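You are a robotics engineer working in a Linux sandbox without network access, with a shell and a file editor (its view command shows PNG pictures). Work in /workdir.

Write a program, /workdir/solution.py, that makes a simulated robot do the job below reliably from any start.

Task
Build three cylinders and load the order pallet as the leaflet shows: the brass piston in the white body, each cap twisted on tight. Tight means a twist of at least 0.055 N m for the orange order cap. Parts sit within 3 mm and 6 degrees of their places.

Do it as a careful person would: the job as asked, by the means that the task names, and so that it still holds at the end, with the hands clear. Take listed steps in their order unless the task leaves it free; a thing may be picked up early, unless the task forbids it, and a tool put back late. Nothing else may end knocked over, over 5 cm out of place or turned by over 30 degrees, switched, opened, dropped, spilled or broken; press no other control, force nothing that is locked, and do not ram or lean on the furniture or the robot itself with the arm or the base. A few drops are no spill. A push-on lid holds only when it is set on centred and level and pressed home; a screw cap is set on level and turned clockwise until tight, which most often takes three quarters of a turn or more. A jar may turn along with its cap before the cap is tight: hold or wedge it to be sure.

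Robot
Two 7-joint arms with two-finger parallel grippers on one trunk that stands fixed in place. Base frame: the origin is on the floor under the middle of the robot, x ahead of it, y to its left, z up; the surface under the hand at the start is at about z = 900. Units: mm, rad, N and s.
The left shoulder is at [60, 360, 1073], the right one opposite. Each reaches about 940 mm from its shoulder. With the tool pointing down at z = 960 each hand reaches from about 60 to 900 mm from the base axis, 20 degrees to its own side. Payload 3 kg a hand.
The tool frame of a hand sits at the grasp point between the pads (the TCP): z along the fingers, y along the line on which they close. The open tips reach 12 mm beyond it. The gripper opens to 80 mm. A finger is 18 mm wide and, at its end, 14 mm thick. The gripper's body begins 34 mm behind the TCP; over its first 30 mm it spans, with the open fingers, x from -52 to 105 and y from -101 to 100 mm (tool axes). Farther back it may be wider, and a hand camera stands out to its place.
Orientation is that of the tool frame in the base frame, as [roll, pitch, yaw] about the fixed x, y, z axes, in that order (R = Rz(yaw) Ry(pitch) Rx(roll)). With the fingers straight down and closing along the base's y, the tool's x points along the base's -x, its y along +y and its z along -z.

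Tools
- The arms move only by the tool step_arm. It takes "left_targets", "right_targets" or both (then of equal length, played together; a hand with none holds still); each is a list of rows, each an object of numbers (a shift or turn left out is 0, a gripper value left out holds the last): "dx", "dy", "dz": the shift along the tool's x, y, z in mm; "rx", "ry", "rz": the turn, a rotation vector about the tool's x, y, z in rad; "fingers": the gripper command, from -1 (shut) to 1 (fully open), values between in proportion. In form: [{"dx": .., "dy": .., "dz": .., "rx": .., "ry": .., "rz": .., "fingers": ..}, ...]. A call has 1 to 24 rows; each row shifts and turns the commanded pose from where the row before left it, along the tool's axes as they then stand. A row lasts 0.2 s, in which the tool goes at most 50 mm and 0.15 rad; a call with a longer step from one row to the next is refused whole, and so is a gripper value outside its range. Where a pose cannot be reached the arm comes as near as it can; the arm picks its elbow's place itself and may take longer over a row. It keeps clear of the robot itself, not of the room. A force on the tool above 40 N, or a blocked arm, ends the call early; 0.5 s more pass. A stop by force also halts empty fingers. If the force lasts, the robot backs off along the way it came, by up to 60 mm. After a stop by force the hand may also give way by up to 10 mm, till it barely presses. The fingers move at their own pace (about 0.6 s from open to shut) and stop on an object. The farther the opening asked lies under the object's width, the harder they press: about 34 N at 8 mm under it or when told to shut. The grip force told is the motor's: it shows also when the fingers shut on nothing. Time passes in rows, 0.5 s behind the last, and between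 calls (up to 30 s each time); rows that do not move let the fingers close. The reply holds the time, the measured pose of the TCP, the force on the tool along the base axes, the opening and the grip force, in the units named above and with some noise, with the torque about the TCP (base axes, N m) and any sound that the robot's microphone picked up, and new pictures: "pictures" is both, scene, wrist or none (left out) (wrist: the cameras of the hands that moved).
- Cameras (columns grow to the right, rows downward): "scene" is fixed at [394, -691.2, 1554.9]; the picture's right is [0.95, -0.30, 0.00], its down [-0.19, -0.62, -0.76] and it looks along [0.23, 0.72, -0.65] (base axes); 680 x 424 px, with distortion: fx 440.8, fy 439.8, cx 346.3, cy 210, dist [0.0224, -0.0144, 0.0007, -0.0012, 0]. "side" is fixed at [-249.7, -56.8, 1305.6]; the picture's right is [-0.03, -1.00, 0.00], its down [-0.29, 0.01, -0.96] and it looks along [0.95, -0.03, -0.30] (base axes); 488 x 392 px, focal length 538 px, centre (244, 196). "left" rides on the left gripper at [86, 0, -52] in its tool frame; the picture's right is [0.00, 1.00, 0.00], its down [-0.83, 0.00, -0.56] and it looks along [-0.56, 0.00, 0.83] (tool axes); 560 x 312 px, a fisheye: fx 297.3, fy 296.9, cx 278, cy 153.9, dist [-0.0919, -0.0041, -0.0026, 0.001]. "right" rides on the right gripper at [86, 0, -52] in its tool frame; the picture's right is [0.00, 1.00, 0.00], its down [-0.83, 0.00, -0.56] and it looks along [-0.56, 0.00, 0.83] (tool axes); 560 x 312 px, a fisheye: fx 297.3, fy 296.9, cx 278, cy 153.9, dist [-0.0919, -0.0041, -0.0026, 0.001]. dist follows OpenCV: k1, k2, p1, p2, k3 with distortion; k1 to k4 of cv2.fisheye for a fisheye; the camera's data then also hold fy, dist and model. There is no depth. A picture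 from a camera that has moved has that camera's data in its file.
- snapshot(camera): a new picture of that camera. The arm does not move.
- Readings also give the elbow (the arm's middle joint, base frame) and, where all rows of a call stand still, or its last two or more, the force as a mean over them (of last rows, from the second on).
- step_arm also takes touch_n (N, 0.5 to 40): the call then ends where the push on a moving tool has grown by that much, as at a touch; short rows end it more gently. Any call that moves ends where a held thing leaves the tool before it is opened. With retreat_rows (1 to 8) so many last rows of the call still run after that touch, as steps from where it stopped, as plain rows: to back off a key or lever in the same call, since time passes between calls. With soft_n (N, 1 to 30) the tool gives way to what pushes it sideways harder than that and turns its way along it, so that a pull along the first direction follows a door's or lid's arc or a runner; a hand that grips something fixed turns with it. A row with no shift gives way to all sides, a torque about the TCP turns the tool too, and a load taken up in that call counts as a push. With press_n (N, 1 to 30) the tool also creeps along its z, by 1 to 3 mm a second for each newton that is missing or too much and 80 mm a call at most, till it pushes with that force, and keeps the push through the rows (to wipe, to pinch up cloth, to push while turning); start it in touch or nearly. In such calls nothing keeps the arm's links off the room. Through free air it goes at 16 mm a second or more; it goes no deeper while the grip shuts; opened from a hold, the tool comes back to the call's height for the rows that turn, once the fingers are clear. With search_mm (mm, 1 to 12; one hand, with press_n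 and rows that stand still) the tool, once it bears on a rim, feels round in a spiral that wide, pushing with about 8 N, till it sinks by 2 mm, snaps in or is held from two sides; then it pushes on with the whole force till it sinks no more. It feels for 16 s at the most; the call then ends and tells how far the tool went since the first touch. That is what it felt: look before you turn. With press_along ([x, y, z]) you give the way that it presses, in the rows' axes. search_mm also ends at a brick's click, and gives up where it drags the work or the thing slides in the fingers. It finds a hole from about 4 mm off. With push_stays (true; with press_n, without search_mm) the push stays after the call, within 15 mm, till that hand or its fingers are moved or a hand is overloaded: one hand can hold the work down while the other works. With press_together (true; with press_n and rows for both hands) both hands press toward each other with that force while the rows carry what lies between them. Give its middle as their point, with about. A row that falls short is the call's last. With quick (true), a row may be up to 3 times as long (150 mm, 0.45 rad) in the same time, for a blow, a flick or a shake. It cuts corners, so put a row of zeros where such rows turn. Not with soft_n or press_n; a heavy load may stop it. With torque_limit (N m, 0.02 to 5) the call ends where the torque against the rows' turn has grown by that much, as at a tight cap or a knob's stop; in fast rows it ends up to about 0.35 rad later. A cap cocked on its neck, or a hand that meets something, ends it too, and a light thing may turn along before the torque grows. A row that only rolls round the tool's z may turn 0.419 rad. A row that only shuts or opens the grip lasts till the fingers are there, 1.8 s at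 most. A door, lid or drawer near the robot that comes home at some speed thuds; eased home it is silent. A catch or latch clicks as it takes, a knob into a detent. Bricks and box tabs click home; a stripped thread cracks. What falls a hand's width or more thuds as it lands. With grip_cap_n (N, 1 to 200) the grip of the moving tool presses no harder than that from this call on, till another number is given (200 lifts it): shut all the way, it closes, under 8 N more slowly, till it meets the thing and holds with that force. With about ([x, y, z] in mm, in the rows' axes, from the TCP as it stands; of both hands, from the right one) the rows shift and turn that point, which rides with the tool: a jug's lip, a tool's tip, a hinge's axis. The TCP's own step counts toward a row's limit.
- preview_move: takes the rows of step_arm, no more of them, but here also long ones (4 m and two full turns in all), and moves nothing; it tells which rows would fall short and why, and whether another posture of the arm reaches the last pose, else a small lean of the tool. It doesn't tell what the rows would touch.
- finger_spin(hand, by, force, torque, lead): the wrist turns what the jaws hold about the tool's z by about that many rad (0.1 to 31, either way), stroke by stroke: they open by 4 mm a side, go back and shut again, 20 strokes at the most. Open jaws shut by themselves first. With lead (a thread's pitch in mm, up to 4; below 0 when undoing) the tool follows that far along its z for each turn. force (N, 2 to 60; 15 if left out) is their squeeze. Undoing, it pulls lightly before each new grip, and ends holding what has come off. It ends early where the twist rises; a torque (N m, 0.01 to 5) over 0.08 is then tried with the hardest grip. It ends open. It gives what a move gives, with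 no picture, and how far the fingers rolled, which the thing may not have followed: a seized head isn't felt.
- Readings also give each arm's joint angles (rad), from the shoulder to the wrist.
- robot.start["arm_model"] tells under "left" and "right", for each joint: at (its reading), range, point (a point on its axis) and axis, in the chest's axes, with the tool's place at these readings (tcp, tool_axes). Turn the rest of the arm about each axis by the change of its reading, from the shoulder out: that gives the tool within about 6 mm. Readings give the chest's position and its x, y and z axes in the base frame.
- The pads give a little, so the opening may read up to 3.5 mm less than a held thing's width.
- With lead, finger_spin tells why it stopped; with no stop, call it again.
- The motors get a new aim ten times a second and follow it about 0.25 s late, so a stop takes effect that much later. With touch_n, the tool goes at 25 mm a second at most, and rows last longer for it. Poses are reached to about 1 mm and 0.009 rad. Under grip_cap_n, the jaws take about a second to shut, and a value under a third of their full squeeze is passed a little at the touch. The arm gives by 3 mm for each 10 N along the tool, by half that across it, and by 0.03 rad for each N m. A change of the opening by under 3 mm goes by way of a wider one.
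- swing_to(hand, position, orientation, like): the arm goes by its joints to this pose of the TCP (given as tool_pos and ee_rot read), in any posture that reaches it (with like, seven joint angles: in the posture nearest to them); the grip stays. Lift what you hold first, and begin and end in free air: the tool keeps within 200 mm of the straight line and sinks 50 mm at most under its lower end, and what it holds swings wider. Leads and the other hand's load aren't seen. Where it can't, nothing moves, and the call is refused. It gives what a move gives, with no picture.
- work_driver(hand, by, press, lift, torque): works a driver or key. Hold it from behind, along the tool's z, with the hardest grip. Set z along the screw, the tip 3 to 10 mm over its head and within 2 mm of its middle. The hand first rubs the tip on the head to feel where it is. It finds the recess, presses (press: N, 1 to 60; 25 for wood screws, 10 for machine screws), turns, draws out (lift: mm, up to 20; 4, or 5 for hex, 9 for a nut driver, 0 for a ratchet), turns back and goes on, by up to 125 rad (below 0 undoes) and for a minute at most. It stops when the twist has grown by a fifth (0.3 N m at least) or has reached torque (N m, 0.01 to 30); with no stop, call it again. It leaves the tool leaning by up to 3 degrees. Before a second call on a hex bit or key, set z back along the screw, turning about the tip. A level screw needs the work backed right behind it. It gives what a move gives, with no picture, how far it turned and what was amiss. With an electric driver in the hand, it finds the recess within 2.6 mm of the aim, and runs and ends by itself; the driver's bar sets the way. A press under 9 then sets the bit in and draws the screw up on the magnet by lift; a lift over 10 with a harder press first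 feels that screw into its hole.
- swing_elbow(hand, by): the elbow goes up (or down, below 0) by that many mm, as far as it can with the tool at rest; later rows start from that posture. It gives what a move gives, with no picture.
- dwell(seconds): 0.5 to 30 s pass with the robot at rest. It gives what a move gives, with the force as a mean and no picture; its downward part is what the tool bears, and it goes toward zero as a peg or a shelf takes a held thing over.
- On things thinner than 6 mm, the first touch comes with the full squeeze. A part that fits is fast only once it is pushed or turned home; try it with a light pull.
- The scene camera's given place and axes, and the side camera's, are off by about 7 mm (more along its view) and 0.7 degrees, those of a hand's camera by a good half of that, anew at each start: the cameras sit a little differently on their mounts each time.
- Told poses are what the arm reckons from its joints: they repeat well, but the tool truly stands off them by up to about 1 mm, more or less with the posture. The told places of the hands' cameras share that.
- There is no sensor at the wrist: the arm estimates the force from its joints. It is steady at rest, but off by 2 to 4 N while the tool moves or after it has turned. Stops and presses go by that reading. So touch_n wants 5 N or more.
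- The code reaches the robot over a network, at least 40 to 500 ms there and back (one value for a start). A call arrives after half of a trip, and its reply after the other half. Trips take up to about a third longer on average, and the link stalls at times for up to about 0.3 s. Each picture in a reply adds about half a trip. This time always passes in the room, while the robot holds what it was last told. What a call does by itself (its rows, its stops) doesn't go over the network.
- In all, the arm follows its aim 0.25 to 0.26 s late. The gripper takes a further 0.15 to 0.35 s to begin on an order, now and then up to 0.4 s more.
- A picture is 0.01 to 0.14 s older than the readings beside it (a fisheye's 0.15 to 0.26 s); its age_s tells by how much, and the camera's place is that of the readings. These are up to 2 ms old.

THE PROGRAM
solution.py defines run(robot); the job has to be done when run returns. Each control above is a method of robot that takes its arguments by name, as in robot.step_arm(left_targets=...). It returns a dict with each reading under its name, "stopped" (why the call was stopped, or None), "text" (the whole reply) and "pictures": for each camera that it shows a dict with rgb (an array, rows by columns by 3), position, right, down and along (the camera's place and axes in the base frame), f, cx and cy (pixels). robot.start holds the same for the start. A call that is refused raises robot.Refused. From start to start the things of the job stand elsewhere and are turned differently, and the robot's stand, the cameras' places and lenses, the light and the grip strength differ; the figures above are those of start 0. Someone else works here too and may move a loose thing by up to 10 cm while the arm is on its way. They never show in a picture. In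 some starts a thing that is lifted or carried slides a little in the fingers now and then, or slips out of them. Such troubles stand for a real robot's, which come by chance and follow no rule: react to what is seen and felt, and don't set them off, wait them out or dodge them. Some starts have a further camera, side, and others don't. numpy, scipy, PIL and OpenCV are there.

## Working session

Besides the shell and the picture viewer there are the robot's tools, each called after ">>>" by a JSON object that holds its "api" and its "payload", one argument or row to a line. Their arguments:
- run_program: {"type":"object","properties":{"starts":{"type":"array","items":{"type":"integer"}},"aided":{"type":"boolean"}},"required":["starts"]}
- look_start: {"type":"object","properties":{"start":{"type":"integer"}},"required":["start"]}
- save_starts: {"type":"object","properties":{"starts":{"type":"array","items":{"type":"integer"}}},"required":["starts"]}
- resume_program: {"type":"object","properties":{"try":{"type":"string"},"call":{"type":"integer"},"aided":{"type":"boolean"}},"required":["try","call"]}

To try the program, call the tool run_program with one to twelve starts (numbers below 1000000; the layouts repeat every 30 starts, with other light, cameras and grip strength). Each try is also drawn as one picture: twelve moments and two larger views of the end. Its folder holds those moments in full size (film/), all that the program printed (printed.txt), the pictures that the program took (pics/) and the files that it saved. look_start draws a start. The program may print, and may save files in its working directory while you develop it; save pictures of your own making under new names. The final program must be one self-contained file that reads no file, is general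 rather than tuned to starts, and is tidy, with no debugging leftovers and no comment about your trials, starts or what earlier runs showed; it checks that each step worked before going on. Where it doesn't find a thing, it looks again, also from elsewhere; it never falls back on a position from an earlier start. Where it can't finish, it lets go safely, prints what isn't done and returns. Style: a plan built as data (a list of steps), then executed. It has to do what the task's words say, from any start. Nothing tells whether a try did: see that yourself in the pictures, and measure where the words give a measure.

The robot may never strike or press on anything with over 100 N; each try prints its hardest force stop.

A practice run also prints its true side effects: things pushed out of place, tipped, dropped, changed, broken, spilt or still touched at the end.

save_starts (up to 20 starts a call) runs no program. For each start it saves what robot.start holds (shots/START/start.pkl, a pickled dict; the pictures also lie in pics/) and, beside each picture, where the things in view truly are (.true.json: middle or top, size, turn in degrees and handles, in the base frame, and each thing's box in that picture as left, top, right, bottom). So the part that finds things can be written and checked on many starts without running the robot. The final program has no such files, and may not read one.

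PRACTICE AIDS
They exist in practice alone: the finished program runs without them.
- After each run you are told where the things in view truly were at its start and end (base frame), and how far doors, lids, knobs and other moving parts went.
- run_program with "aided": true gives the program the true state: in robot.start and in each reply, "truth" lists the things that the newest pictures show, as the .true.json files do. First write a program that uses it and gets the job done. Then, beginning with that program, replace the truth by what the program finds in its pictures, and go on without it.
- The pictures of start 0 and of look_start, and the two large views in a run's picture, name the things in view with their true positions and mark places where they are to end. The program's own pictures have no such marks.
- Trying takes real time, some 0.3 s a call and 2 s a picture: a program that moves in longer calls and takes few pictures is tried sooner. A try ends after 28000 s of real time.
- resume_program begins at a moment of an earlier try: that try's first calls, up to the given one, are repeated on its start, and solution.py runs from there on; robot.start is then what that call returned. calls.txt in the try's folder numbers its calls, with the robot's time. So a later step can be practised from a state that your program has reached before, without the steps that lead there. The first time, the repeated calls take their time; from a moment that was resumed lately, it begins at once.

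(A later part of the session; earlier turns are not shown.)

```bash
cd /workdir; cat src/e_arm.py src/f1_cell.py
```

```text
# ---------------------------------------------------------------- driving an arm

SETTLING_ROWS = 3  # a picture is older than the readings beside it, so the hand has to be at rest well before


class Setback(Exception):
    """Something did not go as planned; the step may be tried again."""


class Gone(Setback):
    """A part is not where it was thought to be."""

    def __init__(self, part):
        super().__init__(f'the {part.name} is not where it was seen')
        self.part = part


class Fingers:
    """The fingers as something that blocks the hand camera's sight."""

    def __init__(self, tool, opening):
        self.tool, self.boxes = tool, finger_boxes(opening) + [[-0.7], [0.7]]

    def hides(self, eye, points):
        eye, points = self.tool.local(eye), self.tool.local(points)
        return np.any([box_hides(eye, points, low, high) for low, high in self.boxes], axis=0)


class Arm:
    """One arm.  Its poses are in the common frame, which differs from the told one by a small shift."""

    def __init__(self, robot, name):
        self.robot, self.name, self.reply = robot, name, robot.start
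        chest = Pose(np.array(robot.start['chest position'], float), np.array(robot.start['chest axes'], float).T)
        self.reach = Reach(chest(robot.start['arm_model'][name]['point'][0]))
        self.shift, self.mount = np.zeros(3), np.zeros(6)
        self.balance = white_balance(robot.start['pictures'][name]['rgb'])
        self.aim, self.doubt = self.tool, 1.0
        self.home = Pose(self.reach.shoulder + [340, 40 * self.reach.side, 150], fingers_down(0))
        self.parked_wide = False

    def read(self, key):
        return np.array(self.reply[f'{self.name}_{key}'], float)

    @property
    def tool(self):
        return Pose(self.read('tool_pos') - self.shift, Rotation.from_euler('xyz', self.read('ee_rot')).as_matrix())

    @property
    def opening(self):
        return float(self.read('gripper_width'))

    def shift_frame(self, shift):
        self.shift, self.aim = self.shift + shift, self.aim.moved(-shift)

    def view(self, picture):
        view = View(picture, self.balance)
        view.told = view.told.moved(-self.shift)
        view.camera, view.tool = view.told.nudged(self.mount), self.tool
        view.blockers.append(Fingers(self.tool, self.opening))
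        return view

    def rows(self, rows, **options):
        try:
            self.reply = self.robot.step_arm(**{f'{self.name}_targets': rows}, **options)
        except self.robot.Refused as refusal:
            raise Setback(str(refusal))
        return self.reply['stopped'] or ('out of reach' if 'out of reach' in self.reply['text'] else None)

    def follow(self, poses, opening=None, look=False, **options):
        """Goes through these poses, one a row; tells why it stopped short, if it did."""
        rows, start = [], self.aim
        for before, pose in zip([start, *poses], poses):
            step = before.inverse() @ pose
            rows.append(dict(zip(('dx', 'dy', 'dz', 'rx', 'ry', 'rz'), map(float, (*step.p, *turn_vector(step.R))))))
        rows += [{} for _ in range(SETTLING_ROWS if look else not rows)]
        if opening is not None:
            rows[0]['fingers'] = float(np.clip(opening / 40 - 1, -1, 1))
        for first in range(0, len(rows), 24):
            pictures = 'wrist' if look and first + 24 >= len(rows) else 'none'
            stopped = self.rows(rows[first:first + 24], pictures=pictures, **options)
            if stopped:
                break
        if stopped or 'press_n' in options:
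            self.aim, self.doubt = self.tool, 2.0
        elif poses:
            self.reckon(poses[-1], np.linalg.norm(poses[-1].p - start.p))
        return stopped

    def reckon(self, aim, way):
        """Keeps track of the commanded pose, which is never told: the readings scatter round it."""
        self.aim = aim
        if way > 3 and np.linalg.norm(self.read('contact_force')) < 7:
            error = aim.inverse() @ self.tool
            self.doubt += (way / 250) ** 2 + (50 if np.linalg.norm(error.p) > 2 else 0)
            gain = self.doubt / (self.doubt + 1)
            self.doubt = self.doubt * (1 - gain) + 0.02
            self.aim = aim.nudged(gain * np.concatenate([error.p, turn_vector(error.R)]))

    def go(self, goal, step=42.0, **options):
        return self.follow(self.reach.between(self.aim, goal, step), **options)

    def move(self, goal, **options):
        stopped = self.go(goal, **options)
        if stopped:
            raise Setback(stopped)

    def feel_down(self, goal, step=4.0, look=False):
        """Lines up over goal and goes down to it unless it meets something; tells how far above goal it ended."""
        above = goal.at_height(self.aim.p[2])
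        self.follow(self.reach.between(self.aim, above) + self.reach.between(above, goal, step), look=look, touch_n=6)
        return self.tool.p[2] - goal.p[2]

    def touch(self, tool, depth):
        """How far above tool the hand meets something.  It feels twice: a moving arm may feel what is not there."""
        for step in (1.6, 1.0):
            height = self.feel_down(tool.raised(-depth), step) - depth
        return height

    def press(self, force, poses=None, **options):
        """Bears down with this force, standing still or going through poses."""
        poses = [self.aim] * 5 if poses is None else poses
        return self.follow(poses, press_n=force, press_along=(-self.aim.R[2]).tolist(), **options)

    def twist(self, angle, force):
        """Bears down and turns clockwise round the finger tips; returns the twist that this took, in N m.

        The torque reading has a large offset, so the twist is told by how far it falls once the hand rests.
        """
        about = self.aim([0, 0, FINGER_TIP])
        stopped = self.press(force, [self.aim.turned(-a, about) for a in span(0, angle, 0.11)[1:]])
        if stopped:
            raise Setback(stopped)
        turning = self.read('ft_torque')[2]
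        self.reply = self.robot.dwell(seconds=1.5)
        return turning - self.read('ft_torque')[2]

    def grip(self, opening):
        self.follow([], opening=opening)
        return self.opening

    def look(self):
        """The picture of the last call, or a new one."""
        pictures = self.reply.get('pictures') or {}
        if self.name not in pictures or self.reply.get('looked'):
            pictures = self.robot.snapshot(camera=self.name)['pictures']
        self.reply = {**self.reply, 'looked': True}
        return self.view(pictures[self.name])

# ---------------------------------------------------------------- the work place

TABLE = 900.0
CARRY_HEIGHT = 105.0
HEADINGS = np.radians(np.arange(0, 360, 15))
HOME_JOINTS = [0, -0.5, 0, 2.2, 0, 1.5, 0]


class Cell:
    """The two arms and all that is known of the things on the table."""

    def __init__(self, robot):
        self.robot = robot
        self.arms = [Arm(robot, 'left'), Arm(robot, 'right')]
        self.workers, self.active = [], None  # the arms with calibrated cameras, and the one that moved last
        self.held = None  # the part in the active hand, with its pose in the tool frame
        self.pallet = self.easel = self.site = None
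        self.trays, self.fixtures, self.loose = [], [], []
        self.doubtful = []  # what may be parts that lie in an odd way
        self.stacks = {pocket: [] for pocket in POCKETS}
        self.twists = {pocket: [] for pocket in POCKETS}  # what each pull on a cap took
        self.table = TABLE

    @property
    def loaded(self):
        return [part for stack in self.stacks.values() for part in stack]

    def things(self, *without):
        everything = [self.pallet, self.easel, *self.fixtures, *self.loose, *self.loaded]
        return [thing for thing in everything if thing is not None and thing not in without]

    def cloud(self, *without):
        return np.vstack([np.zeros((0, 3))] + [thing.cloud for thing in self.things(*without)])

    # moving about

    def hub(self, arm, pose, height):
        """A place near pose where the hand can turn freely: nearer the shoulder, and in front of the leaflet."""
        out = (pose.p - arm.reach.shoulder) * [1, 1, 0]
        point = arm.reach.shoulder + unit(out) * np.clip(np.linalg.norm(out), 400, 620)
        if self.site is not None:
            point = self.site(np.minimum(self.site.local(point), [10, math.inf, math.inf]))
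        return Pose(np.array([*point[:2], height]), pose.R)

    def route(self, arm, goal):
        """Poses that lead to goal: up, across at a safe height, and down."""
        start, cloud, reach, best = arm.aim, self.cloud(), arm.reach, (-math.inf, None)
        if gap(start.p, goal.p) < 5 and np.linalg.norm(turn_vector(start.R.T @ goal.R)) < 0.05:
            return reach.between(start, goal)
        low = self.table + CARRY_HEIGHT
        a, b = (pose.at_height(max(pose.p[2], low)) for pose in (start, goal))
        ways = [[]]
        for height in (max(a.p[2], b.p[2]), low + 90):
            near, far = self.hub(arm, a, height), self.hub(arm, b, height)
            ways += [[far], [near], [near, far], [near, Pose(near.p, far.R)], [Pose(far.p, near.R), far]]
        for way in ways:
            stations = [a, *way, b]
            across = [pose for p, q in zip(stations, stations[1:]) for pose in reach.between(p, q)]
            rolls = [reach.posture(pose)[4] for pose in (a, *across)]
            room = min([reach.clearance(pose, 60, cloud, self.table) for pose in across[:-1]], default=40)
            merit = min(room, 15) - 20 * sum(reach.strain(pose) == math.inf for pose in across[:-1])
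            merit -= 100 * (np.abs(np.diff(rolls)).max(initial=0) > 1)
            if merit > best[0]:
                up = reach.between(start, a) if a.p[2] > start.p[2] + 0.5 else []
                best = merit, up + across + (reach.between(b, goal) if b.p[2] > goal.p[2] + 0.5 else [])
            if merit >= 15:
                break
        return best[1]

    def travel(self, arm, goal, opening=None, look=False):
        """Takes an arm to goal, and the other out of its way first."""
        for other in self.arms:
            if other is not arm:
                self.park(other, wide=gap(goal.p, other.home.p) < 350 or other.parked_wide)
        self.active = arm
        self.bring(arm, goal, opening, look)

    def bring(self, arm, goal, opening=None, look=False):
        """Takes an arm to goal, while the other stays where it is."""
        arm.parked_wide = False
        for _ in range(2):
            stopped = arm.follow(self.route(arm, goal), opening=opening, look=look)
            if not stopped and np.linalg.norm(arm.tool.p - goal.p) < 3:
                return
            if stopped and stopped != 'out of reach':
                raise Setback(stopped)
            if stopped:
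                self.untangle(arm)
        arm.reach.snags.append(goal)
        raise Setback('the arm did not get there')

    def untangle(self, arm):
        """Gets an arm that is stuck at a joint's limit back to its home, in its usual posture."""
        arm.go(arm.tool.at_height(max(arm.tool.p[2], arm.home.p[2])))
        arm.go(arm.home)
        try:
            arm.reply = self.robot.swing_to(hand=arm.name, position=(arm.home.p + arm.shift).tolist(), like=HOME_JOINTS,
                                            orientation=Rotation.from_matrix(arm.home.R).as_euler('xyz').tolist())
        except self.robot.Refused as refusal:
            raise Setback(str(refusal))
        arm.aim, arm.doubt = arm.tool, 2.0

    def park(self, arm, wide=False):
        """Takes an arm out of the way: to its home, or farther out to its side."""
        goal, arm.parked_wide = arm.home.moved(np.array([-90, 240 * arm.reach.side, 0]) * wide), wide
        if np.linalg.norm(arm.aim.p - goal.p) > 20:
            arm.follow(self.route(arm, goal))

    def viewpoints(self, arm, point, distance, headings, pitches):
        """The tool poses, with their strain, from which the camera sees point in its middle."""
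        cloud, found = self.cloud(), []
        for heading in headings:
            for pitch in pitches:
                R = fingers_down(heading, pitch)
                tool = Pose(point - R @ (CAMERA_PLACE + distance * CAMERA_AXIS), R)
                strain = max(arm.reach.strain(pose) for pose in (tool, tool.raised(15)))
                if strain < 1 and arm.reach.clearance(tool, 80, cloud, self.table) > 18:
                    found.append((strain, tool))
        return found

    def hidden(self, point, tool, *without):
        """Whether a known thing stands between a point and the camera of this tool pose."""
        return any(thing.hides(tool(CAMERA_PLACE), point[None])[0] for thing in self.things(*without))

    def look_at(self, point, distance, heading):
        """A view of point from about this heading, by the arm that finds that easiest, or None."""
        options = []
        for arm in [self.active] if self.held else self.workers or self.arms:
            for strain, tool in self.viewpoints(arm, point, distance, heading + HEADINGS[::2], (-0.15, 0, 0.2)):
                cost = strain + abs(wrap(tool.heading - heading)) + abs(tool.R[2, 0] - 0.15)
                cost += 3 * (distance < 250 and self.hidden(point, tool))
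                options.append((cost + 0.5 * (arm is not self.active), arm, tool))
        if not options:
            return None
        _, arm, tool = min(options, key=lambda option: option[0])
        self.travel(arm, tool, opening=None if self.held else 80, look=True)
        return arm.look()

    # the pallet and the cameras

    def spot_pallet(self, view, expected, within=140):
        """The pallet's pose as this view shows it: close to the expected one, or else within that distance of it."""
        poses = [expected.turned(angle).raised(height) for angle in (-0.05, 0, 0.05) for height in (-8, -4, 0, 4, 8)]
        guesses = [search(PALLET, poses, 18, 2, [view], self.loaded, 3)]
        if guesses[0][0] < 0.5:
            guesses += [far for far in pallet_guesses([view], expected.p[2]) if gap(far[1].p, expected.p) < within]
        fits = [refine(PALLET, pose, [5, 5, 5, 0.02, 0.02, 0.05], [view], self.loaded, (5, 3, 2))
                for _, pose in guesses[:3]]
        pose, share = max(fits, key=lambda fit: fit[1])
        return pose if share > 0.6 else None

    def set_pallet(self, pose):
        """Notes where the pallet is now; its load goes along."""
        pose = flat(*pose.p, pose.heading)
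        for thing in self.loaded:
            thing.pose = pose @ self.pallet.pose.inverse() @ thing.pose
        self.pallet = Thing(PALLET, pose, 'pallet')

    def recheck_pallet(self):
        """Looks whether the pallet is still where it was, and follows it if it has been moved."""
        known = self.pallet.pose
        for distance, heading in ((290, 0), (400, 0.8), (400, -0.8)):
            view = self.look_at(known.p, distance, known.heading + heading)
            pose = view and self.spot_pallet(view, known)
            if pose:
                return self.set_pallet(view.level(pose, np.zeros(3), known.p[2]))
        raise Setback('the pallet was not found')

    def find_pallet(self):
        """Finds the pallet in two pictures that agree: a single one may show the pallet printed on the leaflet."""
        pictures, top = self.robot.start['pictures'], self.table + PALLET_HEIGHT
        hands = [arm.view(pictures[arm.name]) for arm in self.arms if arm.name in pictures]
        fixed = [View(picture) for name, picture in pictures.items() if name in ('scene', 'side')]
        guesses = pallet_guesses(hands, top)[:2] + pallet_guesses(fixed, top)[:2]
        guesses = [pose for score, pose in sorted(guesses, key=lambda guess: -guess[0]) if score > 0.45]
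        sweep = [flat(550, y, top) for y in (0, 300, -300)]
        for guess in guesses + sweep:
            for distance in (460, 370) if guess in sweep else (370, 400):
                view = self.look_at(guess.p, distance, guess.heading)
                pose = view and self.spot_pallet(view, guess, 500)
                if pose is None:
                    break
                if guess not in sweep and pose.near(guess, 40, 0.2):
                    self.set_pallet(pose.at_height(top))
                    self.site = self.pallet.pose.at_height(self.table)
                    self.easel = Thing(EASEL, self.site @ flat(130, 35, 0), 'leaflet')
                    return
                guess = flat(*pose.p[:2], top, pose.heading)
        raise Setback('the pallet was not found')

    def calibration_poses(self, arm):
        """Reachable views of the pallet that differ as much as they can, in the order of their headings."""
        pallet, options = self.pallet.pose, []
        for distance, pitches in ((175, (0, 0.3)), (185, (-0.3,)), (270, (0,))):
            headings = pallet.heading + np.radians(np.arange(-120, 121, 30))
            options += [(distance, tool) for _, tool in self.viewpoints(arm, pallet.p, distance, headings, pitches)]
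        marks = [np.array([*tool.R[:, 1], 2 * tool.R[2, 0], distance / 130]) for distance, tool in options]
        chosen = list(range(min(1, len(options))))
        while chosen and len(chosen) < min(8, len(options)):
            chosen.append(int(np.argmax([min(np.linalg.norm(m - marks[i]) for i in chosen) for m in marks])))
        return sorted((options[i][1] for i in chosen), key=arm.reach.heading)

    def touch_pallet(self, arm):
        """The height of the pallet's plate, felt with the shut fingers."""
        pallet = self.pallet.pose
        headings = pallet.heading + np.array(sorted(wrap(HEADINGS), key=abs))
        poses = [Pose(pallet([8, 0, FINGER_TIP]), fingers_down(heading)) for heading in headings]
        tool = min(poses, key=lambda pose: arm.reach.strain(pose.raised(60)))
        if arm.reach.strain(tool.raised(60)) == math.inf:
            return None
        self.travel(arm, tool.raised(14), opening=0)
        height = arm.touch(tool, 9)
        arm.go(tool.raised(40))
        return pallet.p[2] + height if abs(height) < 8 else None

    def calibrate(self, arm):
        """Finds how this arm's camera sits on its mount; returns the pallet's pose as this arm tells it."""
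        seen, last = [], self.pallet.pose
        for tool in self.calibration_poses(arm):
            self.travel(arm, tool, opening=80, look=True)
            view = arm.look()
            pose = self.spot_pallet(view, last)
            if pose is None:
                continue
            if not pose.near(last, 30, 0.1):
                raise Setback('the pallet has moved')
            seen.append((view, find_edges(PALLET, pose, view, self.loaded, 2)))
            last = flat(*pose.p, pose.heading)
        if len(seen) < 4:
            return None
        felt = self.touch_pallet(arm)
        start = self.pallet.pose.at_height(felt or self.pallet.pose.p[2])

        def errors(x):
            return np.concatenate([misses(view, start.nudged(x[:6]), marks, view.told.nudged(x[6:]))
                                   for view, marks in seen])

        x, spread = np.zeros(12), np.array([5, 5, 0 if felt else 1, 0, 0, 0.03, 3, 3, 3, 0.01, 0.01, 0.01])
        for scale in (20, 3, 0.7):
            x = solve(errors, x, spread, scale)
        if np.median(np.abs(errors(x))) > 0.8:
            raise Setback('the views of the pallet disagree')
        arm.mount = x[6:]
        return start.nudged(x[:6])

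    def set_up(self):
        """Calibrates each arm that reaches the pallet, and brings both into one frame."""
        nearest = sorted(self.arms, key=lambda arm: gap(arm.reach.shoulder, self.pallet.pose.p))
        for arm in nearest:
            if arm in self.workers or self.workers and gap(arm.reach.shoulder, self.pallet.pose.p) > 800:
                continue
            pose = self.calibrate(arm)
            if pose is None:
                continue
            if self.workers:
                arm.shift_frame(pose.p - self.pallet.pose.p)
            else:
                self.set_pallet(pose)
                self.table = pose.p[2] - PALLET_HEIGHT
                self.site = self.pallet.pose.at_height(self.table)
            self.workers.append(arm)
        if not self.workers:
            raise Setback('no camera could be calibrated')
```

```bash
cd /workdir; cat src/b2_things.py src/d_find.py src/f2_scout.py
```

```text
# ---------------------------------------------------------------- the things of the job

PALLET_HEIGHT, POCKET_DEPTH, POCKET_RADIUS = 41.0, 6.5, 20.5
TRAY_FLOOR, TRAY_RIM = 3.9, 8.5
POCKETS = {'green': (32.9, 57.35), 'white': (32.9, -57.35), 'blue': (-32.9, -57.35), 'carrier': (-32.9, 57.35)}
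CYLINDERS = {'blue': 'red piston', 'white': 'brass piston', 'green': 'red piston'}

PALLET = Drawing(
    {'dark': [ring(x, y, 0, POCKET_RADIUS, 36) for x, y in POCKETS.values()] + [ring(0, 0, 0, 2.4, 8)],
     'green': rectangle(30.1, 50.05, -22, 22, 0, 3),
     'light': rectangle(-51.4, -38.4, -28.1, 24.05, 0, 3)},
    [[[-56, -84, -PALLET_HEIGHT], [56, 84, -0.3]], [[-62, -89, -PALLET_HEIGHT], [62, 89, -12]]],
    np.vstack([grid(span(-55, 55, 5), span(-83, 83, 5), [0]),
               grid([-61, 61], span(-88, 88, 5), [-12, -26]), grid(span(-61, 61, 5), [-88, 88], [-12, -26])]))


class Tray(Drawing):
    def __init__(self, tone, depth, width):
        x, y = self.half = np.array([depth, width]) / 2
        rim = np.vstack([grid([-x, 3 - x, x - 3, x], span(-y, y, 3), [TRAY_RIM]),
                         grid(span(-x, x, 3), [-y, 3 - y, y - 3, y], [TRAY_RIM])])
        super().__init__({tone: rectangle(-x, x, -y, y, TRAY_RIM, 6, corner=10)}, [], rim)


class Easel(Drawing):
    """The leaflet on its stand, taken as a solid wedge.  Its frame lies in the middle of the sheet's foot."""
    LEAN, DEPTH, HALF, HEIGHT = 138.0, 193.0, 210.0, 265.0

    def __init__(self):
        y, slope = self.HALF, np.array([self.LEAN, 0, self.HEIGHT])
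        rows = [np.vstack([grid([-3], span(-y, y, 10), [0]), grid(span(0, (1 - t) * self.DEPTH, 9), [-y, y], [0])])
                + t * slope for t in span(0, 1, 0.03)]
        sides = [line([0, side, 0], [0, side, 0] + slope / 2, [0, side, 0], 7) for side in (-y, y)]
        super().__init__({'light': [line([0, -y, 1], [0, y, 1], [-1, 0, -1], 10), *sides]},
                         [[[-3, -y - 3, -5], [self.DEPTH + 5, y + 3, 14]]], np.vstack(rows))

    def hides(self, eye, points):
        shear = np.array([[1, 0, 0], [0, 1, 0], [-self.LEAN / self.HEIGHT, 0, 1]])
        high = np.array([6, self.HALF + 3, self.HEIGHT + 3])
        return super().hides(eye, points) | box_hides(eye @ shear, points @ shear, [-6, -high[1], 0], high)


EASEL = Easel()
PARTS_TRAY, BODY_TRAY = Tray('light', 156, 200), Tray('beige', 156, 124)
KEY_SET = Drawing(
    {'red': [line([-18, -50, 0], [-18, 50, 0], [-1, 0, -1], 5), line([18, -50, 28], [18, 50, 28], [1, 0, 1], 5),
             *(line([-18, y, 0], [-18, y, 28], [0, y, 0], 4) for y in (-52.5, 52.5))]},
    [[[-20, -55, -2], [20, 55, 30]]], grid(span(-18, 18, 4), span(-52.5, 52.5, 4), [28]))


@dataclass(frozen=True, eq=False)
class Kind:
    shape: Lathe
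    holds: tuple  # heights of the finger tips over the foot when it is gripped, the best first
    width: float  # width at those heights
    entered: float  # how far the foot is under the rim of its place once it is surely in
    sink: float  # and how far once it is seated

    @property
    def lying_hold(self):
        """Where along its axis it is gripped once it has fallen over."""
        return self.holds[0] + 1 if self.width < self.shape.radius else self.shape.height / 2

    def fits(self, opening):
        """Whether the shut fingers stand as they do on this part; their pads give a little."""
        return self.width - 3.5 < opening < self.width + 0.7


def body(tone, height, bore):
    rings = [(-17.1, height), (12.3, height - 0.55), (-bore, height - 0.55)]
    shape = Lathe(tone, [(19.8, 0, height)], rings + [(19.8, height)] * (tone == 'white'), 0.15)
    return Kind(shape, (height - 11,), 39.6, 2.5, POCKET_DEPTH)


def piston(tone, radius, sink):
    return Kind(Lathe(tone, [(radius, 0, 4), (3.7, 4, 21)], bevel=0.55), (14,), 7.4, 3, sink)


KINDS = {
    'blue body': body('blue', 25, 10.65),
    'white body': body('white', 22, 8.75),
    'green body': body('green', 25, 10.65),
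    'data carrier': Kind(Lathe('yellow', [(20, 0, 18)], bevel=0.6), (10,), 40, 2.5, POCKET_DEPTH),
    'brass piston': piston('brass', 7.9, 19.5),
    'red piston': piston('red', 9.8, 22.5),
    'spring': Kind(Lathe('dark', [(7.25, 0, 14)]), (7.5, 10), 14.5, 2.7, 17),
    'cap': Kind(Lathe('orange', [(14.5, 0, 4.2), (19.9, 4.2, 8.3)]), (5.2, 6.1), 39.8, 1.1, 4.2),
}

# ---------------------------------------------------------------- finding things

def peaks(image, smooth, apart, least, most):
    """Rows and columns of the highest local maxima."""
    image = cv2.GaussianBlur(image, (0, 0), smooth)
    top = (image >= cv2.dilate(image, np.ones((apart, apart), np.uint8))) & (image > least)
    rows, columns = np.nonzero(top)
    order = np.argsort(-image[rows, columns])[:most]
    return list(zip(rows[order], columns[order]))


def plane(frame, xs, ys, z=0.0):
    return frame(grid(xs, ys, [z])).reshape(len(xs), len(ys), 3)


def pallet_guesses(views, top):
    """Poses of the pallet, the likeliest first, from patches that may be its green label."""
    guesses, label = [], np.array([40.0, 0, 0])
    for view in views:
        points = plane(flat(0, 0, top), np.arange(100, 1100, 3), np.arange(-800, 800, 3))
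        pixels = view.project(points)
        green = sample(view.layer('green'), pixels) * view.shows(pixels)
        for row, column in peaks(green, 3, 13, 0.35, 8):
            poses = [Pose(points[row, column] - turn(UP * a) @ label, turn(UP * a))
                     for a in np.radians(np.arange(0, 360, 10))]
            _, pose = search(PALLET, poses, 3, 3, [view], reach=3.5)
            poses = [pose.turned(a, pose(label)) for a in np.radians([-4, -2, 0, 2, 4])]
            guesses.append(search(PALLET, poses, 3, 1, [view], reach=2))
    return sorted(guesses, key=lambda guess: -guess[0])


def locate(shape, expected, views, blockers):
    """A large thing that stands near expected, sought first close by and then farther round, or None."""
    for radius, angle, least in ((6, 0.03, 0.6), (57, 0.12, 0.3)):
        poses = [expected.turned(a) for a in span(-angle, angle, 0.03)]
        _, pose = search(shape, poses, radius, 3, views, blockers, 2.5)
        _, pose = search(shape, [pose.turned(a) for a in span(-0.02, 0.02, 0.01)], 4, 1, views, blockers)
        pose, share = refine(shape, pose, [2, 2, 0, 0, 0, 0.02], views, blockers, (2.5, 2))
        if share > least:
            return Thing(shape, pose, score=share)
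    return None


def salience(view, tone):
    """Where in the picture a part of this tone may be."""
    if tone in COLOURS:
        return view.layer(tone)
    size = 15 if tone == 'dark' else 11
    return cv2.morphologyEx(view.layer(tone), cv2.MORPH_TOPHAT, np.ones((size, size), np.uint8))


def resting(shape, point, axis):
    """The pose of a part that has its middle over point, its axis along axis, and rests at point's height."""
    R = swing(UP, axis)
    lowest = min(z * axis[2] - r * math.hypot(*axis[:2]) for r, *ends in shape.stack for z in ends)
    return Pose(np.array([*(point - axis * shape.height / 2)[:2], point[2] - lowest]), R)


def droop(shape):
    """How far the axis of a lying part dips toward its narrow top."""
    (wide, _, shoulder), (narrow, _, top) = shape.stack[0], shape.stack[-1]
    return math.atan2(max(0, wide - narrow), top - shoulder)


def fallen_axes(shape):
    """The directions that the axis of a part may have once it has fallen over."""
    return spokes(12) * math.cos(droop(shape)) - UP * math.sin(droop(shape))


def shows_underside(part, views):
    """Whether a wide part that stands on an end is upside down: a cap has its rings below, the others on top."""
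    if part.shape.radius < 15 or abs(part.pose.axis[2]) < 0.7 or not views:
        return part.inverted
    end = part.pose(spokes(18)[:, None] * span(8, 17, 1)[:, None] + UP * part.shape.height * (not part.inverted))
    shades = [gaussian_filter1d(sample(view.layer('light'), view.project(end)), 1, axis=0) for view in views]
    return (np.median(np.ptp(shades, axis=2)) > 0.4) == (part.name == 'cap')


def coil_evidence(body, view):
    """How surely a view shows a spring in a body's bore, from 0 to 1: it greys a coloured bore, darkens a white one."""
    out, coil = spokes(36), body.pose(UP * 21)
    if body.shape.tone in COLOURS:
        colours = view.at(view.rgb, coil + 6.4 * out)
        return ramp(0.59 - np.ptp(colours, axis=1).mean() / colours.max(1).mean(), 0.3)
    rim = view.at(view.rgb, body.pose(UP * body.shape.height) + 11 * out)
    return ramp(0.19 - view.at(view.rgb, coil + 5.8 * out).mean() / np.median(rim), 0.15)


# ---------------------------------------------------------------- looking for the parts

SURE, FAINT = 0.6, 0.3
CAP_LEAN = 0.15  # of a cap that rests on a tray's rim
SIDES = (0.0, 0.9, -0.9)  # headings to look from, in the pallet's frame
# the places to look at from each of these sides
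SURVEYS = [
    [(0, 260), (130, 260), (100, 20), (-30, 20), (-10, -210), (160, -230)],
    [(200, -240), (60, -300), (-60, -150), (90, -40), (-60, 120), (60, 200), (100, 350)],
    [(200, 320), (0, 350), (80, 120), (-70, 20), (90, -40), (20, -180), (100, -330)],
]


class Scout(Cell):
    """Finds and measures the things round the pallet."""

    def scan(self, places, side):
        views = [self.look_at(self.site([x, y, 0]), 290, self.site.heading + side) for x, y in places]
        return [view for view in views if view is not None]

    def find_fixtures(self, views):
        """Finds the leaflet, the trays and the key set, which the hand has to keep clear of."""
        def near(shape, x, y):
            return locate(shape, self.site @ flat(x, y, 0), views, [self.pallet])

        self.easel = near(EASEL, 142, 35) or self.easel
        self.trays = [tray for tray in (near(PARTS_TRAY, 10, -206), near(BODY_TRAY, 10, 168)) if tray]
        self.fixtures = [thing for thing in (*self.trays, near(KEY_SET, 117, 54)) if thing]

    def floor(self, points):
        """The height of what lies under these points: table, tray, pallet or its load."""
        z = np.full(np.shape(points)[:-1], self.table)
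        for tray in self.trays:
            z = np.where((np.abs(tray.pose.local(points)[..., :2]) < tray.shape.half).all(-1), z + TRAY_FLOOR, z)
        local = self.pallet.pose.local(points)[..., :2]
        z = np.where((np.abs(local) < [55, 83]).all(-1), self.pallet.pose.p[2], z)
        z = z - POCKET_DEPTH * (np.linalg.norm(np.abs(local) - POCKETS['green'], axis=-1) < POCKET_RADIUS - 6)
        for part in self.loaded:
            over = np.linalg.norm(part.pose.local(points)[..., :2], axis=-1) < part.shape.radius
            z = np.maximum(z, over * (part.shape.radius > 15) * (part.pose.p[2] + part.shape.height))
        return z

    def grounded(self, point):
        return np.array([*point[:2], float(self.floor(point))])

    def rests(self, part, point):
        """The poses in which a part may rest at point: as it was seen, and a cap also leaning on a tray's rim."""
        if part.name != 'cap' or part.fallen:
            return [resting(part.shape, self.grounded(point), part.pose.axis)]
        poses = [resting(part.shape, self.grounded(point), UP)]
        for tray in self.trays:
            local = tray.pose.local(point)
            beyond = np.abs(local[:2]) - tray.shape.half
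            k = beyond.argmax()
            if -24 < beyond[k] < 22:
                away = tray.pose.R[:, k] * np.sign(local[k] * beyond[k])
                poses.append(resting(part.shape, self.grounded(point), unit(UP + CAP_LEAN * away)))
        return poses

    def match(self, name, point, views, radius=8):
        """The part of this kind that best explains the views near point: upright if it can be, else fallen."""
        shape, ground = KINDS[name].shape, self.grounded(point)
        blockers, middle = self.things(*self.loose), UP * shape.height / 2
        views = sorted((view for view in views if view.sees(ground[None] + middle, blockers)[0]),
                       key=lambda view: np.linalg.norm(view.camera.p - ground))[:3]
        score, pose = search(shape, [resting(shape, ground, UP)], radius, 1.6, views, blockers)
        if score > 0.12 and shows_underside(Thing(shape, pose, name), views):
            score, pose = search(shape, [resting(shape, ground, -UP)], radius, 1.6, views, blockers)
        if 0.12 < score < 0.8:
            poses = [resting(shape, ground, axis) for axis in fallen_axes(shape)]
            _, fallen = search(shape, poses, 6, 2, views, blockers)
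            poses = [fallen.turned(angle, fallen(middle)) for angle in (-0.17, 0, 0.17)]
            other, fallen = search(shape, poses, 1, 1, views, blockers)
            if other > score + 0.08:
                score, pose = other, fallen
        score, pose = search(shape, [pose], 1, 0.5, views, blockers)
        return Thing(shape, pose, name, score)

    def measure(self, part, views, radius):
        """Corrects a loose part's pose from close views; returns how well it fits them."""
        shape, blockers, middle = part.shape, self.things(part), UP * part.shape.height / 2
        score, pose = search(shape, [part.pose], radius, 1, views, blockers, 2.5)
        fits, spread = [], [3, 3, 1, 0, 0, 0.2 * part.fallen]
        for rest in self.rests(part, pose(middle)):
            pose, share = refine(shape, rest, spread, views, blockers, (5, 3, 2), Pose(rest(middle)))
            fits.append((share, views[-1].level(pose, middle, rest(middle)[2])))
        share, pose = max(fits, key=lambda fit: fit[0])
        if min(score, share) > FAINT:
            part.pose = pose
        return min(score, share)

    def spots(self, names, views):
        """For each kind of part, the places where the views show something of its tone and size."""
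        points = plane(self.site, np.arange(-150, 330, 2), np.arange(-420, 460, 2))
        points[..., 2] = self.floor(points) + 9
        vacant = np.ones(points.shape[:2], bool)
        for part in self.loose:
            vacant &= np.linalg.norm((points - part.middle)[..., :2], axis=2) > part.shape.radius
        spots = {name: [] for name in names}
        for view in views:
            pixels, way = view.project(points), points - view.camera.p
            clear = vacant & view.shows(pixels) & (np.linalg.norm(way, axis=2) < np.minimum(-1.9 * way[..., 2], 430))
            clear[clear] = view.sees(points[clear], self.things(*self.loose))
            for name in names:
                shape = KINDS[name].shape
                image = sample(salience(view, shape.tone), pixels) * clear
                for spot in peaks(image, shape.radius / 3, int(shape.radius) | 1, 0.1, 24):
                    if all(gap(points[spot], other) > 5 for other in spots[name]):
                        spots[name].append(points[spot])
        return spots

    def has_room(self, part):
        """Whether a part can be there at all.  On a body only its own cap is sought: a bore looks like a spring."""
        for stack in filter(None, self.stacks.values()):
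            own = part.name == 'cap' and not part.fallen and stack[-1].name != 'cap'
            if gap(part.middle, stack[0].middle) < stack[0].shape.radius and not own:
                return False
        boxes = [box_distance(thing.pose.local(part.middle), *box)
                 for thing in (self.easel, *self.fixtures) for box in thing.shape.boxes]
        radius = part.shape.radius
        apart = [math.dist(part.middle, other.middle) / (radius + other.shape.radius) for other in self.loose]
        return min(boxes) > 3 and min(apart, default=1) > 0.6

    def witnesses(self, part, views):
        """How many of the views show a part clearly."""
        blockers = self.things(part)
        return sum(contrast(part.shape, part.pose, grid([-1, 0, 1], [-1, 0, 1], [0]), [view], blockers).max() > SURE
                   for view in views)

    def verify(self, part):
        """Takes a close look at a supposed part; tells whether it is real."""
        view = self.look_at(part.middle, 190, self.site.heading) or self.look_at(part.middle, 300, self.site.heading)
        if view is None:
            return False
        seen = self.match(part.name, part.middle, [view], 5 + part.shape.radius)
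        part.pose, part.score = seen.pose, self.measure(seen, [view], 2)
        return part.score > SURE

    def missing(self, needed):
        return needed - Counter(part.name for part in (*self.loose, *self.loaded))

    def add_parts(self, views, needed):
        """Notes the missing parts that the views show; what only one view shows is looked at closely first."""
        spots = self.spots(self.missing(needed), views)
        found = [self.match(name, spot, views) for name in spots for spot in spots[name]]
        looks = 0
        for part in sorted(found, key=lambda part: -part.score):
            refuted = any(other.name == part.name and gap(other.middle, part.middle) < 10 for other in self.doubtful)
            if part.score < 0.45 or refuted or not self.missing(needed)[part.name] or not self.has_room(part):
                continue
            if part.score > 0.75 and self.witnesses(part, views) > 1:
                self.loose.append(part)
            elif looks < 4:
                looks += 1
                (self.loose if self.verify(part) else self.doubtful).append(part)

    def survey(self, needed):
        """Finds the loose parts anew, from more and more sides as long as one is missing."""
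        self.loose, self.doubtful, views = [], [], []
        for side, places in zip(SIDES, SURVEYS):
            views += self.scan(places, side)
            if len(self.fixtures) < 3:
                self.find_fixtures(views)
            self.add_parts(views, needed)
            if not self.missing(needed):
                return

    def seek(self, needed, name, near):
        """Looks for a missing part round a point, and then everywhere."""
        self.doubtful, views = [], []
        for side in SIDES:
            views += self.scan([self.site.local(near)[:2]], side)
            self.add_parts(views, Counter({name: needed[name]}))
            if not self.missing(needed)[name]:
                return
        self.survey(needed)

    def trust(self, name):
        """For want of a better one, takes the likeliest of the doubtful parts of this kind for real."""
        parts = [part for part in self.doubtful if part.name == name and part.score > FAINT and self.has_room(part)]
        if parts:
            self.loose.append(max(parts, key=lambda part: part.score))
```

```bash
cd /workdir; cat src/g1_plan.py src/h_job.py
```

```text
# ---------------------------------------------------------------- choosing grasps

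FINE_HEADINGS = np.radians(np.arange(0, 360, 10))
PITCHES = (0, 0.1, -0.1, 0.2, -0.2, 0.3, -0.3, 0.4, -0.4)
STEEP_PITCHES = (0.5, -0.5, -0.6, -0.7, -0.85)
RIGHTING_LEAN = 0.62
AWKWARD, RELAY_COST = 7, 3  # a part whose grasp costs more than the first may go by way of a tray, for the second
TWIST_HOLD = 5.3
MEETING_HEIGHT, MEETING_ROOM = 200.0, 60.0  # where the hands meet, and how far each goes straight to get there
PULL = 0.3  # a cap is turned in pulls of this angle


@dataclass
class Grasp:
    cost: float
    arm: Arm = None
    part: Thing = None
    grip: Pose = None  # the tool in the part's frame
    opening: float = 0.0


NO_GRASP = Grasp(math.inf)


def cheapest(grasps):
    return min(grasps, key=lambda grasp: grasp.cost)


def finger_drop(R):
    """How far the lowest corner of the finger tips lies under the TCP."""
    return -FINGER_TIP * R[2, 2] + FINGER_HALF * abs(R[2, 0])


def standing_grip(hold, heading, pitch):
    R = fingers_down(heading, pitch)
    return Pose(UP * max(hold, FINGER_HALF * abs(R[2, 0]) + 1) - FINGER_TIP * R[:, 2], R)


def styles(name, pitches):
    """The ways to grip a standing part, as cost, height of the finger tips and pitch, the best first.

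    Fingers that are swung forward bring the camera down, where it measures worse.
    """
    return sorted((5.5 * abs(pitch) + pitch + 1.2 * rank, hold, pitch)
                  for rank, hold in enumerate(KINDS[name].holds) for pitch in pitches)


def lying_grip(part, way, pitch):
    """The grip across a lying part, with the camera facing along its axis (way 1) or against it (way -1)."""
    axis, floor = way * part.pose.axis, part.cloud[:, 2].min()
    R = fingers_down(math.atan2(axis[1], axis[0]), pitch)
    point = part.pose(UP * KINDS[part.name].lying_hold)
    beyond = np.clip((point[2] - floor - 0.8 - FINGER_HALF * abs(R[2, 0])) / -R[2, 2], 0, 5)
    return part.pose.inverse() @ Pose(point - (FINGER_TIP - beyond) * R[:, 2], R)


def grip_families(part, hold, pitch):
    """Lists of grips on a part; within each list the part sits in the hand in the same way."""
    if abs(part.pose.axis[2]) < 0.7:
        return [[lying_grip(part, way, pitch)] for way in (1, -1)]
    foot = Pose(np.zeros(3)).nudged([0, 0, part.shape.height, math.pi, 0, 0] if part.inverted else np.zeros(6))
    lower = max(part.shape.stack)[1] * part.inverted  # a cap's flange lies on the floor then
    if FINGER_HALF * abs(math.sin(pitch)) > KINDS[part.name].holds[0] - lower:
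        return []
    return [[foot @ standing_grip(hold - lower, heading, pitch) for heading in FINE_HEADINGS]]


class Planner(Scout):
    """Chooses how to take parts and where to turn the hand."""

    def rate(self, arm, tool, name, opening, cloud, limit=math.inf):
        """How awkward a pose for gripping or letting go is: 0 if easy, inf if impossible or worse than limit."""
        cost = arm.reach.strain(tool)
        if cost < limit:
            cost = max(cost, arm.reach.strain(tool.at_height(self.table + CARRY_HEIGHT)))
        if cost >= limit:
            return math.inf
        room = arm.reach.clearance(tool, opening, cloud, self.table, (opening - KINDS[name].width) / 2)
        return cost + 0.4 * max(0, 8 - room) + 6 * max(0, 1.5 - room) if room > -1 else math.inf

    def turning(self, tool):
        return 0.05 * abs(wrap(tool.heading - self.site.heading))

    def best_grasp(self, arm, part, grips):
        best, cloud, width = NO_GRASP, self.cloud(part), KINDS[part.name].width
        openings = ((width + 14, 0), (width + 6, 0.8)) if arm in self.workers else ((width + 20, 3),)
        for grip in grips:
            tool = part.pose @ grip
            for opening, cost in openings:
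                cost += self.turning(tool)
                cost += self.rate(arm, tool, part.name, opening, cloud, best.cost - cost)
                if cost < best.cost:
                    cost += sum(1.5 * self.hidden(part.middle, tool.raised(height), part) for height in (30, 75))
                if cost < best.cost:
                    best = Grasp(cost, arm, part, grip, opening)
        return best

    def best_setting(self, arm, name, tools, cloud, liking=None):
        """The cost of the easiest of these poses for letting a part go, and that pose."""
        best = math.inf, None
        for tool in tools:
            cost = (liking or self.turning)(tool)
            cost += self.rate(arm, tool, name, KINDS[name].width + 9, cloud, best[0] - cost)
            if cost < best[0]:
                best = cost, tool
        return best

    def mouth(self, pocket):
        """The middle of the opening that the next part goes into."""
        stack = self.stacks[pocket]
        return stack[0].pose(UP * stack[0].shape.height) if stack else self.pallet.pose([*POCKETS[pocket], 0])

    def seated(self, name, pocket):
        return Thing(KINDS[name].shape, Pose(self.mouth(pocket) - UP * KINDS[name].sink), name)

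    def pocket_setting(self, arm, name, held, pocket):
        goal = self.mouth(pocket) - UP * KINDS[name].entered
        tools = [flat(*goal, heading) @ held.inverse() for heading in HEADINGS]
        return self.best_setting(arm, name, tools, self.cloud(*self.stacks[pocket]))

    def direct_grasp(self, part, pocket):
        """The grasp with which one arm can best take a part straight to its place."""
        best = NO_GRASP
        for cost, hold, pitch in () if part.fallen else styles(part.name, PITCHES):
            for arm in self.workers:
                extra = cost + 0.3 * (arm is not self.active)
                if extra < best.cost:
                    extra += self.pocket_setting(arm, part.name, standing_grip(hold, 0, pitch).inverse(), pocket)[0]
                if extra < best.cost:
                    grasp = self.best_grasp(arm, part, [standing_grip(hold, h, pitch) for h in FINE_HEADINGS])
                    best = cheapest([best, replace(grasp, cost=grasp.cost + extra)])
        return best

    def free_spots(self, *without):
        """Places on the trays' floors, the roomiest first."""
        cloud = self.cloud(*without)
        cloud = cloud[cloud[:, 2] < self.table + 60]
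        spots = [spot for tray in self.trays for spot in
                 tray.pose(grid(*(span(32 - half, half - 32, 22) for half in tray.shape.half), [TRAY_FLOOR]))]
        rooms = [np.linalg.norm(cloud[:, :2] - spot[:2], axis=1).min() for spot in spots]
        return [spots[i] for i in np.argsort(rooms)[::-1] if rooms[i] > 26]

    def resting_tools(self, held, shape, spot, pitch):
        """Tool poses of this pitch at which a held part just touches down at spot."""
        tools = []
        for heading in HEADINGS:
            tool = Pose(np.zeros(3), fingers_down(heading, pitch))
            part = Thing(shape, tool @ held)
            lift = max(-part.cloud[:, 2].min(), finger_drop(tool.R) + 0.8)
            tools.append(tool.moved(spot - part.middle * [1, 1, 0] + UP * lift))
        return tools

    def tray_setting(self, arm, name, held, spot, cloud):
        """How best to let a held part go at spot.

        That is so nearly upright that it comes to stand; failing that, lying with its top toward the
        shoulder, from where it can be stood up.
        """
        shape, low, high = KINDS[name].shape, min(STEEP_PITCHES), max(STEEP_PITCHES)
        axis = -held.axis if held.axis[2] > (0 if name == 'spring' else 0.9) else held.axis
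        upright = math.atan2(-axis[0], -axis[2])
        for pitch in dict.fromkeys(float(np.clip(upright, low + k, high - k)) for k in (0, 0.1, 0.2)):
            if abs(pitch - upright) < RIGHTING_LEAN:
                cost, tool = self.best_setting(arm, name, self.resting_tools(held, shape, spot, pitch), cloud)
                if tool is not None:
                    return cost + 5 * abs(pitch - upright), tool
        lying = upright - math.copysign(math.pi / 2 + droop(shape), upright)
        if not low - 0.3 < lying < high + 0.3:
            return math.inf, None
        inward = unit((arm.reach.shoulder - spot) * [1, 1, 0])
        return self.best_setting(arm, name, self.resting_tools(held, shape, spot, np.clip(lying, low, high)), cloud,
                                 lambda tool: 14 - 2 * (tool @ held).axis @ inward)

    def relay_grasp(self, part):
        """The grasp with which a part can best be taken to a tray, and stood up there if it has fallen."""
        best, spots, cloud = NO_GRASP, self.free_spots(part)[:8], self.cloud(part)
        for _, hold, pitch in styles(part.name, PITCHES + STEEP_PITCHES):
            for arm, grips in product(self.arms, grip_families(part, hold, pitch)):
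                grasp = self.best_grasp(arm, part, grips) if abs(pitch) < best.cost else NO_GRASP
                if grasp.cost + abs(pitch) < best.cost:
                    costs = [self.tray_setting(arm, part.name, grasp.grip.inverse(), spot, cloud)[0] for spot in spots]
                    grasp.cost += abs(pitch) + min(costs, default=math.inf)
                    best = cheapest([best, grasp])
        return best

    def meeting(self, giver, taker, distance):
        """Level tool poses for two arms that face each other, this far apart, with their fingers crosswise."""
        def cost(arm, tool, limit):
            strain = max(arm.reach.strain(pose) for pose in (tool, tool.backed(MEETING_ROOM)))
            strain += 0.3 * abs(arm.reach.posture(tool)[3] - 1.3)
            if strain >= limit:
                return math.inf
            return strain + 0.2 * (40 - arm.reach.clearance(tool.backed(MEETING_ROOM / 2), 60, cloud, self.table))

        cloud, best = self.cloud(), (math.inf,)
        opposites = [Pose(UP * distance, fingers_down(heading)) for heading in (math.pi / 2, -math.pi / 2)]
        points = self.site(grid([-40, 20], span(-280, 120, 50), [MEETING_HEIGHT]))
        for point, slant, roll in product(points, span(-0.9, 0.9, 0.3), np.radians([45, 135, 225, 315])):
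            offer = Pose(point, fingers_down(slant - giver.reach.side * math.pi / 2, math.pi / 2) @ turn(UP * roll))
            first = cost(giver, offer, best[0])
            for take in [offer @ opposite for opposite in opposites if first < best[0]]:
                best = min(best, (first + cost(taker, take, best[0] - first), offer, take), key=lambda way: way[0])
        if best[0] == math.inf:
            raise Setback('the hands cannot meet')
        return best[1:]

    def rescue_grasp(self):
        """The grasp on a part beside the pallet that could hardly be gripped once the bodies are loaded, or None."""
        later = copy(self)
        later.stacks = {pocket: [self.seated(f'{pocket} body', pocket)] for pocket in CYLINDERS}
        for part in self.loose:
            if 'body' not in part.name and gap(part.middle, self.pallet.pose.p) < 170:
                cost = later.direct_grasp(part, 'white').cost
                if cost > AWKWARD and (grasp := self.relay_grasp(part)).cost + RELAY_COST < cost:
                    return grasp
        return None

    def best_stroke(self, pocket):
        """The arm, the first tool pose and the number of pulls for the best clockwise turn of a cap."""
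        cloud, seat = self.cloud(*self.stacks[pocket]), Pose(self.stacks[pocket][-1].pose.p)
        best, step = (math.inf,), FINE_HEADINGS[1]
        for pitch in PITCHES[:5]:
            for arm in self.workers:
                extra = 8 * abs(pitch) + 0.3 * (arm is not self.active)
                if extra >= best[0]:
                    continue
                tools = [seat @ standing_grip(TWIST_HOLD, -heading, pitch) for heading in FINE_HEADINGS]
                costs = 2 * [self.rate(arm, tool, 'cap', 52, cloud) for tool in tools]
                for first, tool in enumerate(tools):
                    for count in (8, 11, 14):
                        cost = extra + max(costs[first:first + count + 1]) + (14 - count) / 6 + self.turning(tool)
                        if cost < best[0]:
                            best = cost, arm, tool, int(count * step / PULL)
        if best[0] == math.inf:
            raise Setback('the cap is out of reach')
        return best[1:]


# ---------------------------------------------------------------- the job

@dataclass(frozen=True)
class Step:
    action: str
    part: str
    pocket: str = ''
    optional: bool = False

    def __str__(self):
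        return f'{self.action} the {self.part}' + (f' ({self.pocket} pocket)' if self.pocket else '')


PLAN = [
    Step('find', 'pallet'),
    Step('calibrate', 'cameras'),
    Step('survey', 'table'),
    Step('clear', 'room beside the pallet', optional=True),
    *(Step('load', f'{colour} body', colour) for colour in CYLINDERS),
    *(Step('load', piston, colour) for colour, piston in CYLINDERS.items()),
    *(Step('load', 'spring', colour) for colour in CYLINDERS),
    *(Step(action, 'cap', colour) for colour in CYLINDERS for action in ('load', 'tighten')),
    Step('load', 'data carrier', 'carrier'),
    *(Step('inspect', 'cap', colour) for colour in CYLINDERS),
]
NEEDED = Counter(step.part for step in PLAN if step.action == 'load')
ATTEMPTS = 16


class Job:
    """Carries out the plan.  Each action tells whether its step is done yet, or raises a Setback."""

    def __init__(self, robot):
        self.cell = Hands(robot)
        self.setback = None  # one that has not been recovered from yet
        self.trouble_spot = None  # where the hand was at the last setback

    def find(self, step):
        self.cell.find_pallet()
        return True

    def calibrate(self, step):
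        self.cell.set_up()
        return True

    def survey(self, step):
        self.cell.survey(NEEDED)
        return True

    def clear(self, step):
        grasp = self.cell.rescue_grasp()
        if grasp is not None and self.cell.pick(grasp):
            self.cell.put_down('white')
        return grasp is None

    def retrace(self, step):
        """Looks for a lost part; tells whether it turns out to be in its place already."""
        cell = self.cell
        if cell.confirm(step.part, step.pocket, least=SURE):
            return True
        cell.seek(NEEDED, step.part, cell.pallet.pose.p if self.trouble_spot is None else self.trouble_spot)
        if cell.missing(NEEDED)[step.part]:
            if cell.confirm(step.part, step.pocket, least=FAINT):
                return True
            cell.trust(step.part)
        return False

    def load(self, step):
        cell = self.cell
        if cell.missing(NEEDED)[step.part] and self.retrace(step):
            return True
        parts = [part for part in cell.loose if part.name == step.part]
        parts = [part for part in parts if part.middle[2] > cell.table + 30] or parts  # clear the pallet first
        direct = cheapest([NO_GRASP, *(cell.direct_grasp(part, step.pocket) for part in parts)])
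        relay = cheapest([NO_GRASP, *(cell.relay_grasp(part) for part in parts if direct.cost > AWKWARD)])
        if relay.cost + RELAY_COST < direct.cost:
            if cell.pick(relay):
                if relay.part.inverted:
                    cell.hand_over()
                cell.put_down(step.pocket)
            return False
        if direct is NO_GRASP:
            cell.survey(NEEDED)
            raise Setback(f'no {step.part} is in sight and in reach')
        if not cell.pick(direct):
            return False
        if not cell.confirm(step.part, step.pocket, cell.place(step.pocket)):
            raise Setback(f'the {step.part} is not in its place')
        return True

    def tighten(self, step):
        cell = self.cell
        if cell.stacks[step.pocket][-1].name == step.part or self.load(step):
            cell.tighten(step.pocket)
        return cell.is_tight(step.pocket)

    def inspect(self, step):
        stack = self.cell.stacks[step.pocket]
        if stack[-1].name == step.part:
            stack.pop()
        return self.cell.confirm(step.part, step.pocket)

    def free_hand(self):
        """Sets down what the hand holds, or else just opens it, and lifts it clear."""
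        cell, arm = self.cell, self.cell.active
        if cell.holds():
            cell.put_down()
        elif arm is not None:
            cell.held = None
            arm.grip(arm.opening + 10)
            arm.go(arm.tool.at_height(max(arm.tool.p[2], cell.table + CARRY_HEIGHT)))

    def recover(self):
        """Gets the hand empty and clear, and finds again what has been moved."""
        cell, setback = self.cell, self.setback
        if isinstance(setback, Gone):
            cell.loose.remove(setback.part)
        self.setback = None
        self.free_hand()
        if cell.workers:
            cell.recheck_pallet()
        elif cell.pallet is not None:
            cell.find_pallet()
        if isinstance(setback, Gone):
            cell.seek(NEEDED, setback.part.name, setback.part.pose.p)

    def persist(self, step):
        """Tries a step until it has worked; tells whether it did."""
        for _ in range(ATTEMPTS):
            try:
                if self.setback is not None:
                    self.recover()
                if getattr(self, step.action)(step):
                    return True
            except Exception as setback:
                print(f'setback, {step}: {setback}')
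                self.setback, self.trouble_spot = setback, self.cell.active and self.cell.active.tool.p
        return False

    def withdraw(self):
        """Lets go of what is still held, as low as the hand gets, and takes both hands away."""
        cell = self.cell
        try:
            self.free_hand()
        except Setback:
            arm = cell.active
            arm.feel_down(arm.tool.at_height(cell.table + FINGER_TIP))
            arm.grip(arm.opening + 10)
        for arm in cell.arms:
            cell.park(arm)

    def carry_out(self):
        """Goes through the plan; a step is left out if one that it builds on has failed."""
        undone = []
        for step in PLAN:
            blocked = any(other.pocket in ('', step.pocket) for other in undone)
            if (blocked or not self.persist(step)) and not step.optional:
                undone.append(step)
        print('not done: ' + '; '.join(map(str, undone)) if undone else 'done')
        self.withdraw()


def run(robot):
    Job(robot).carry_out()
```

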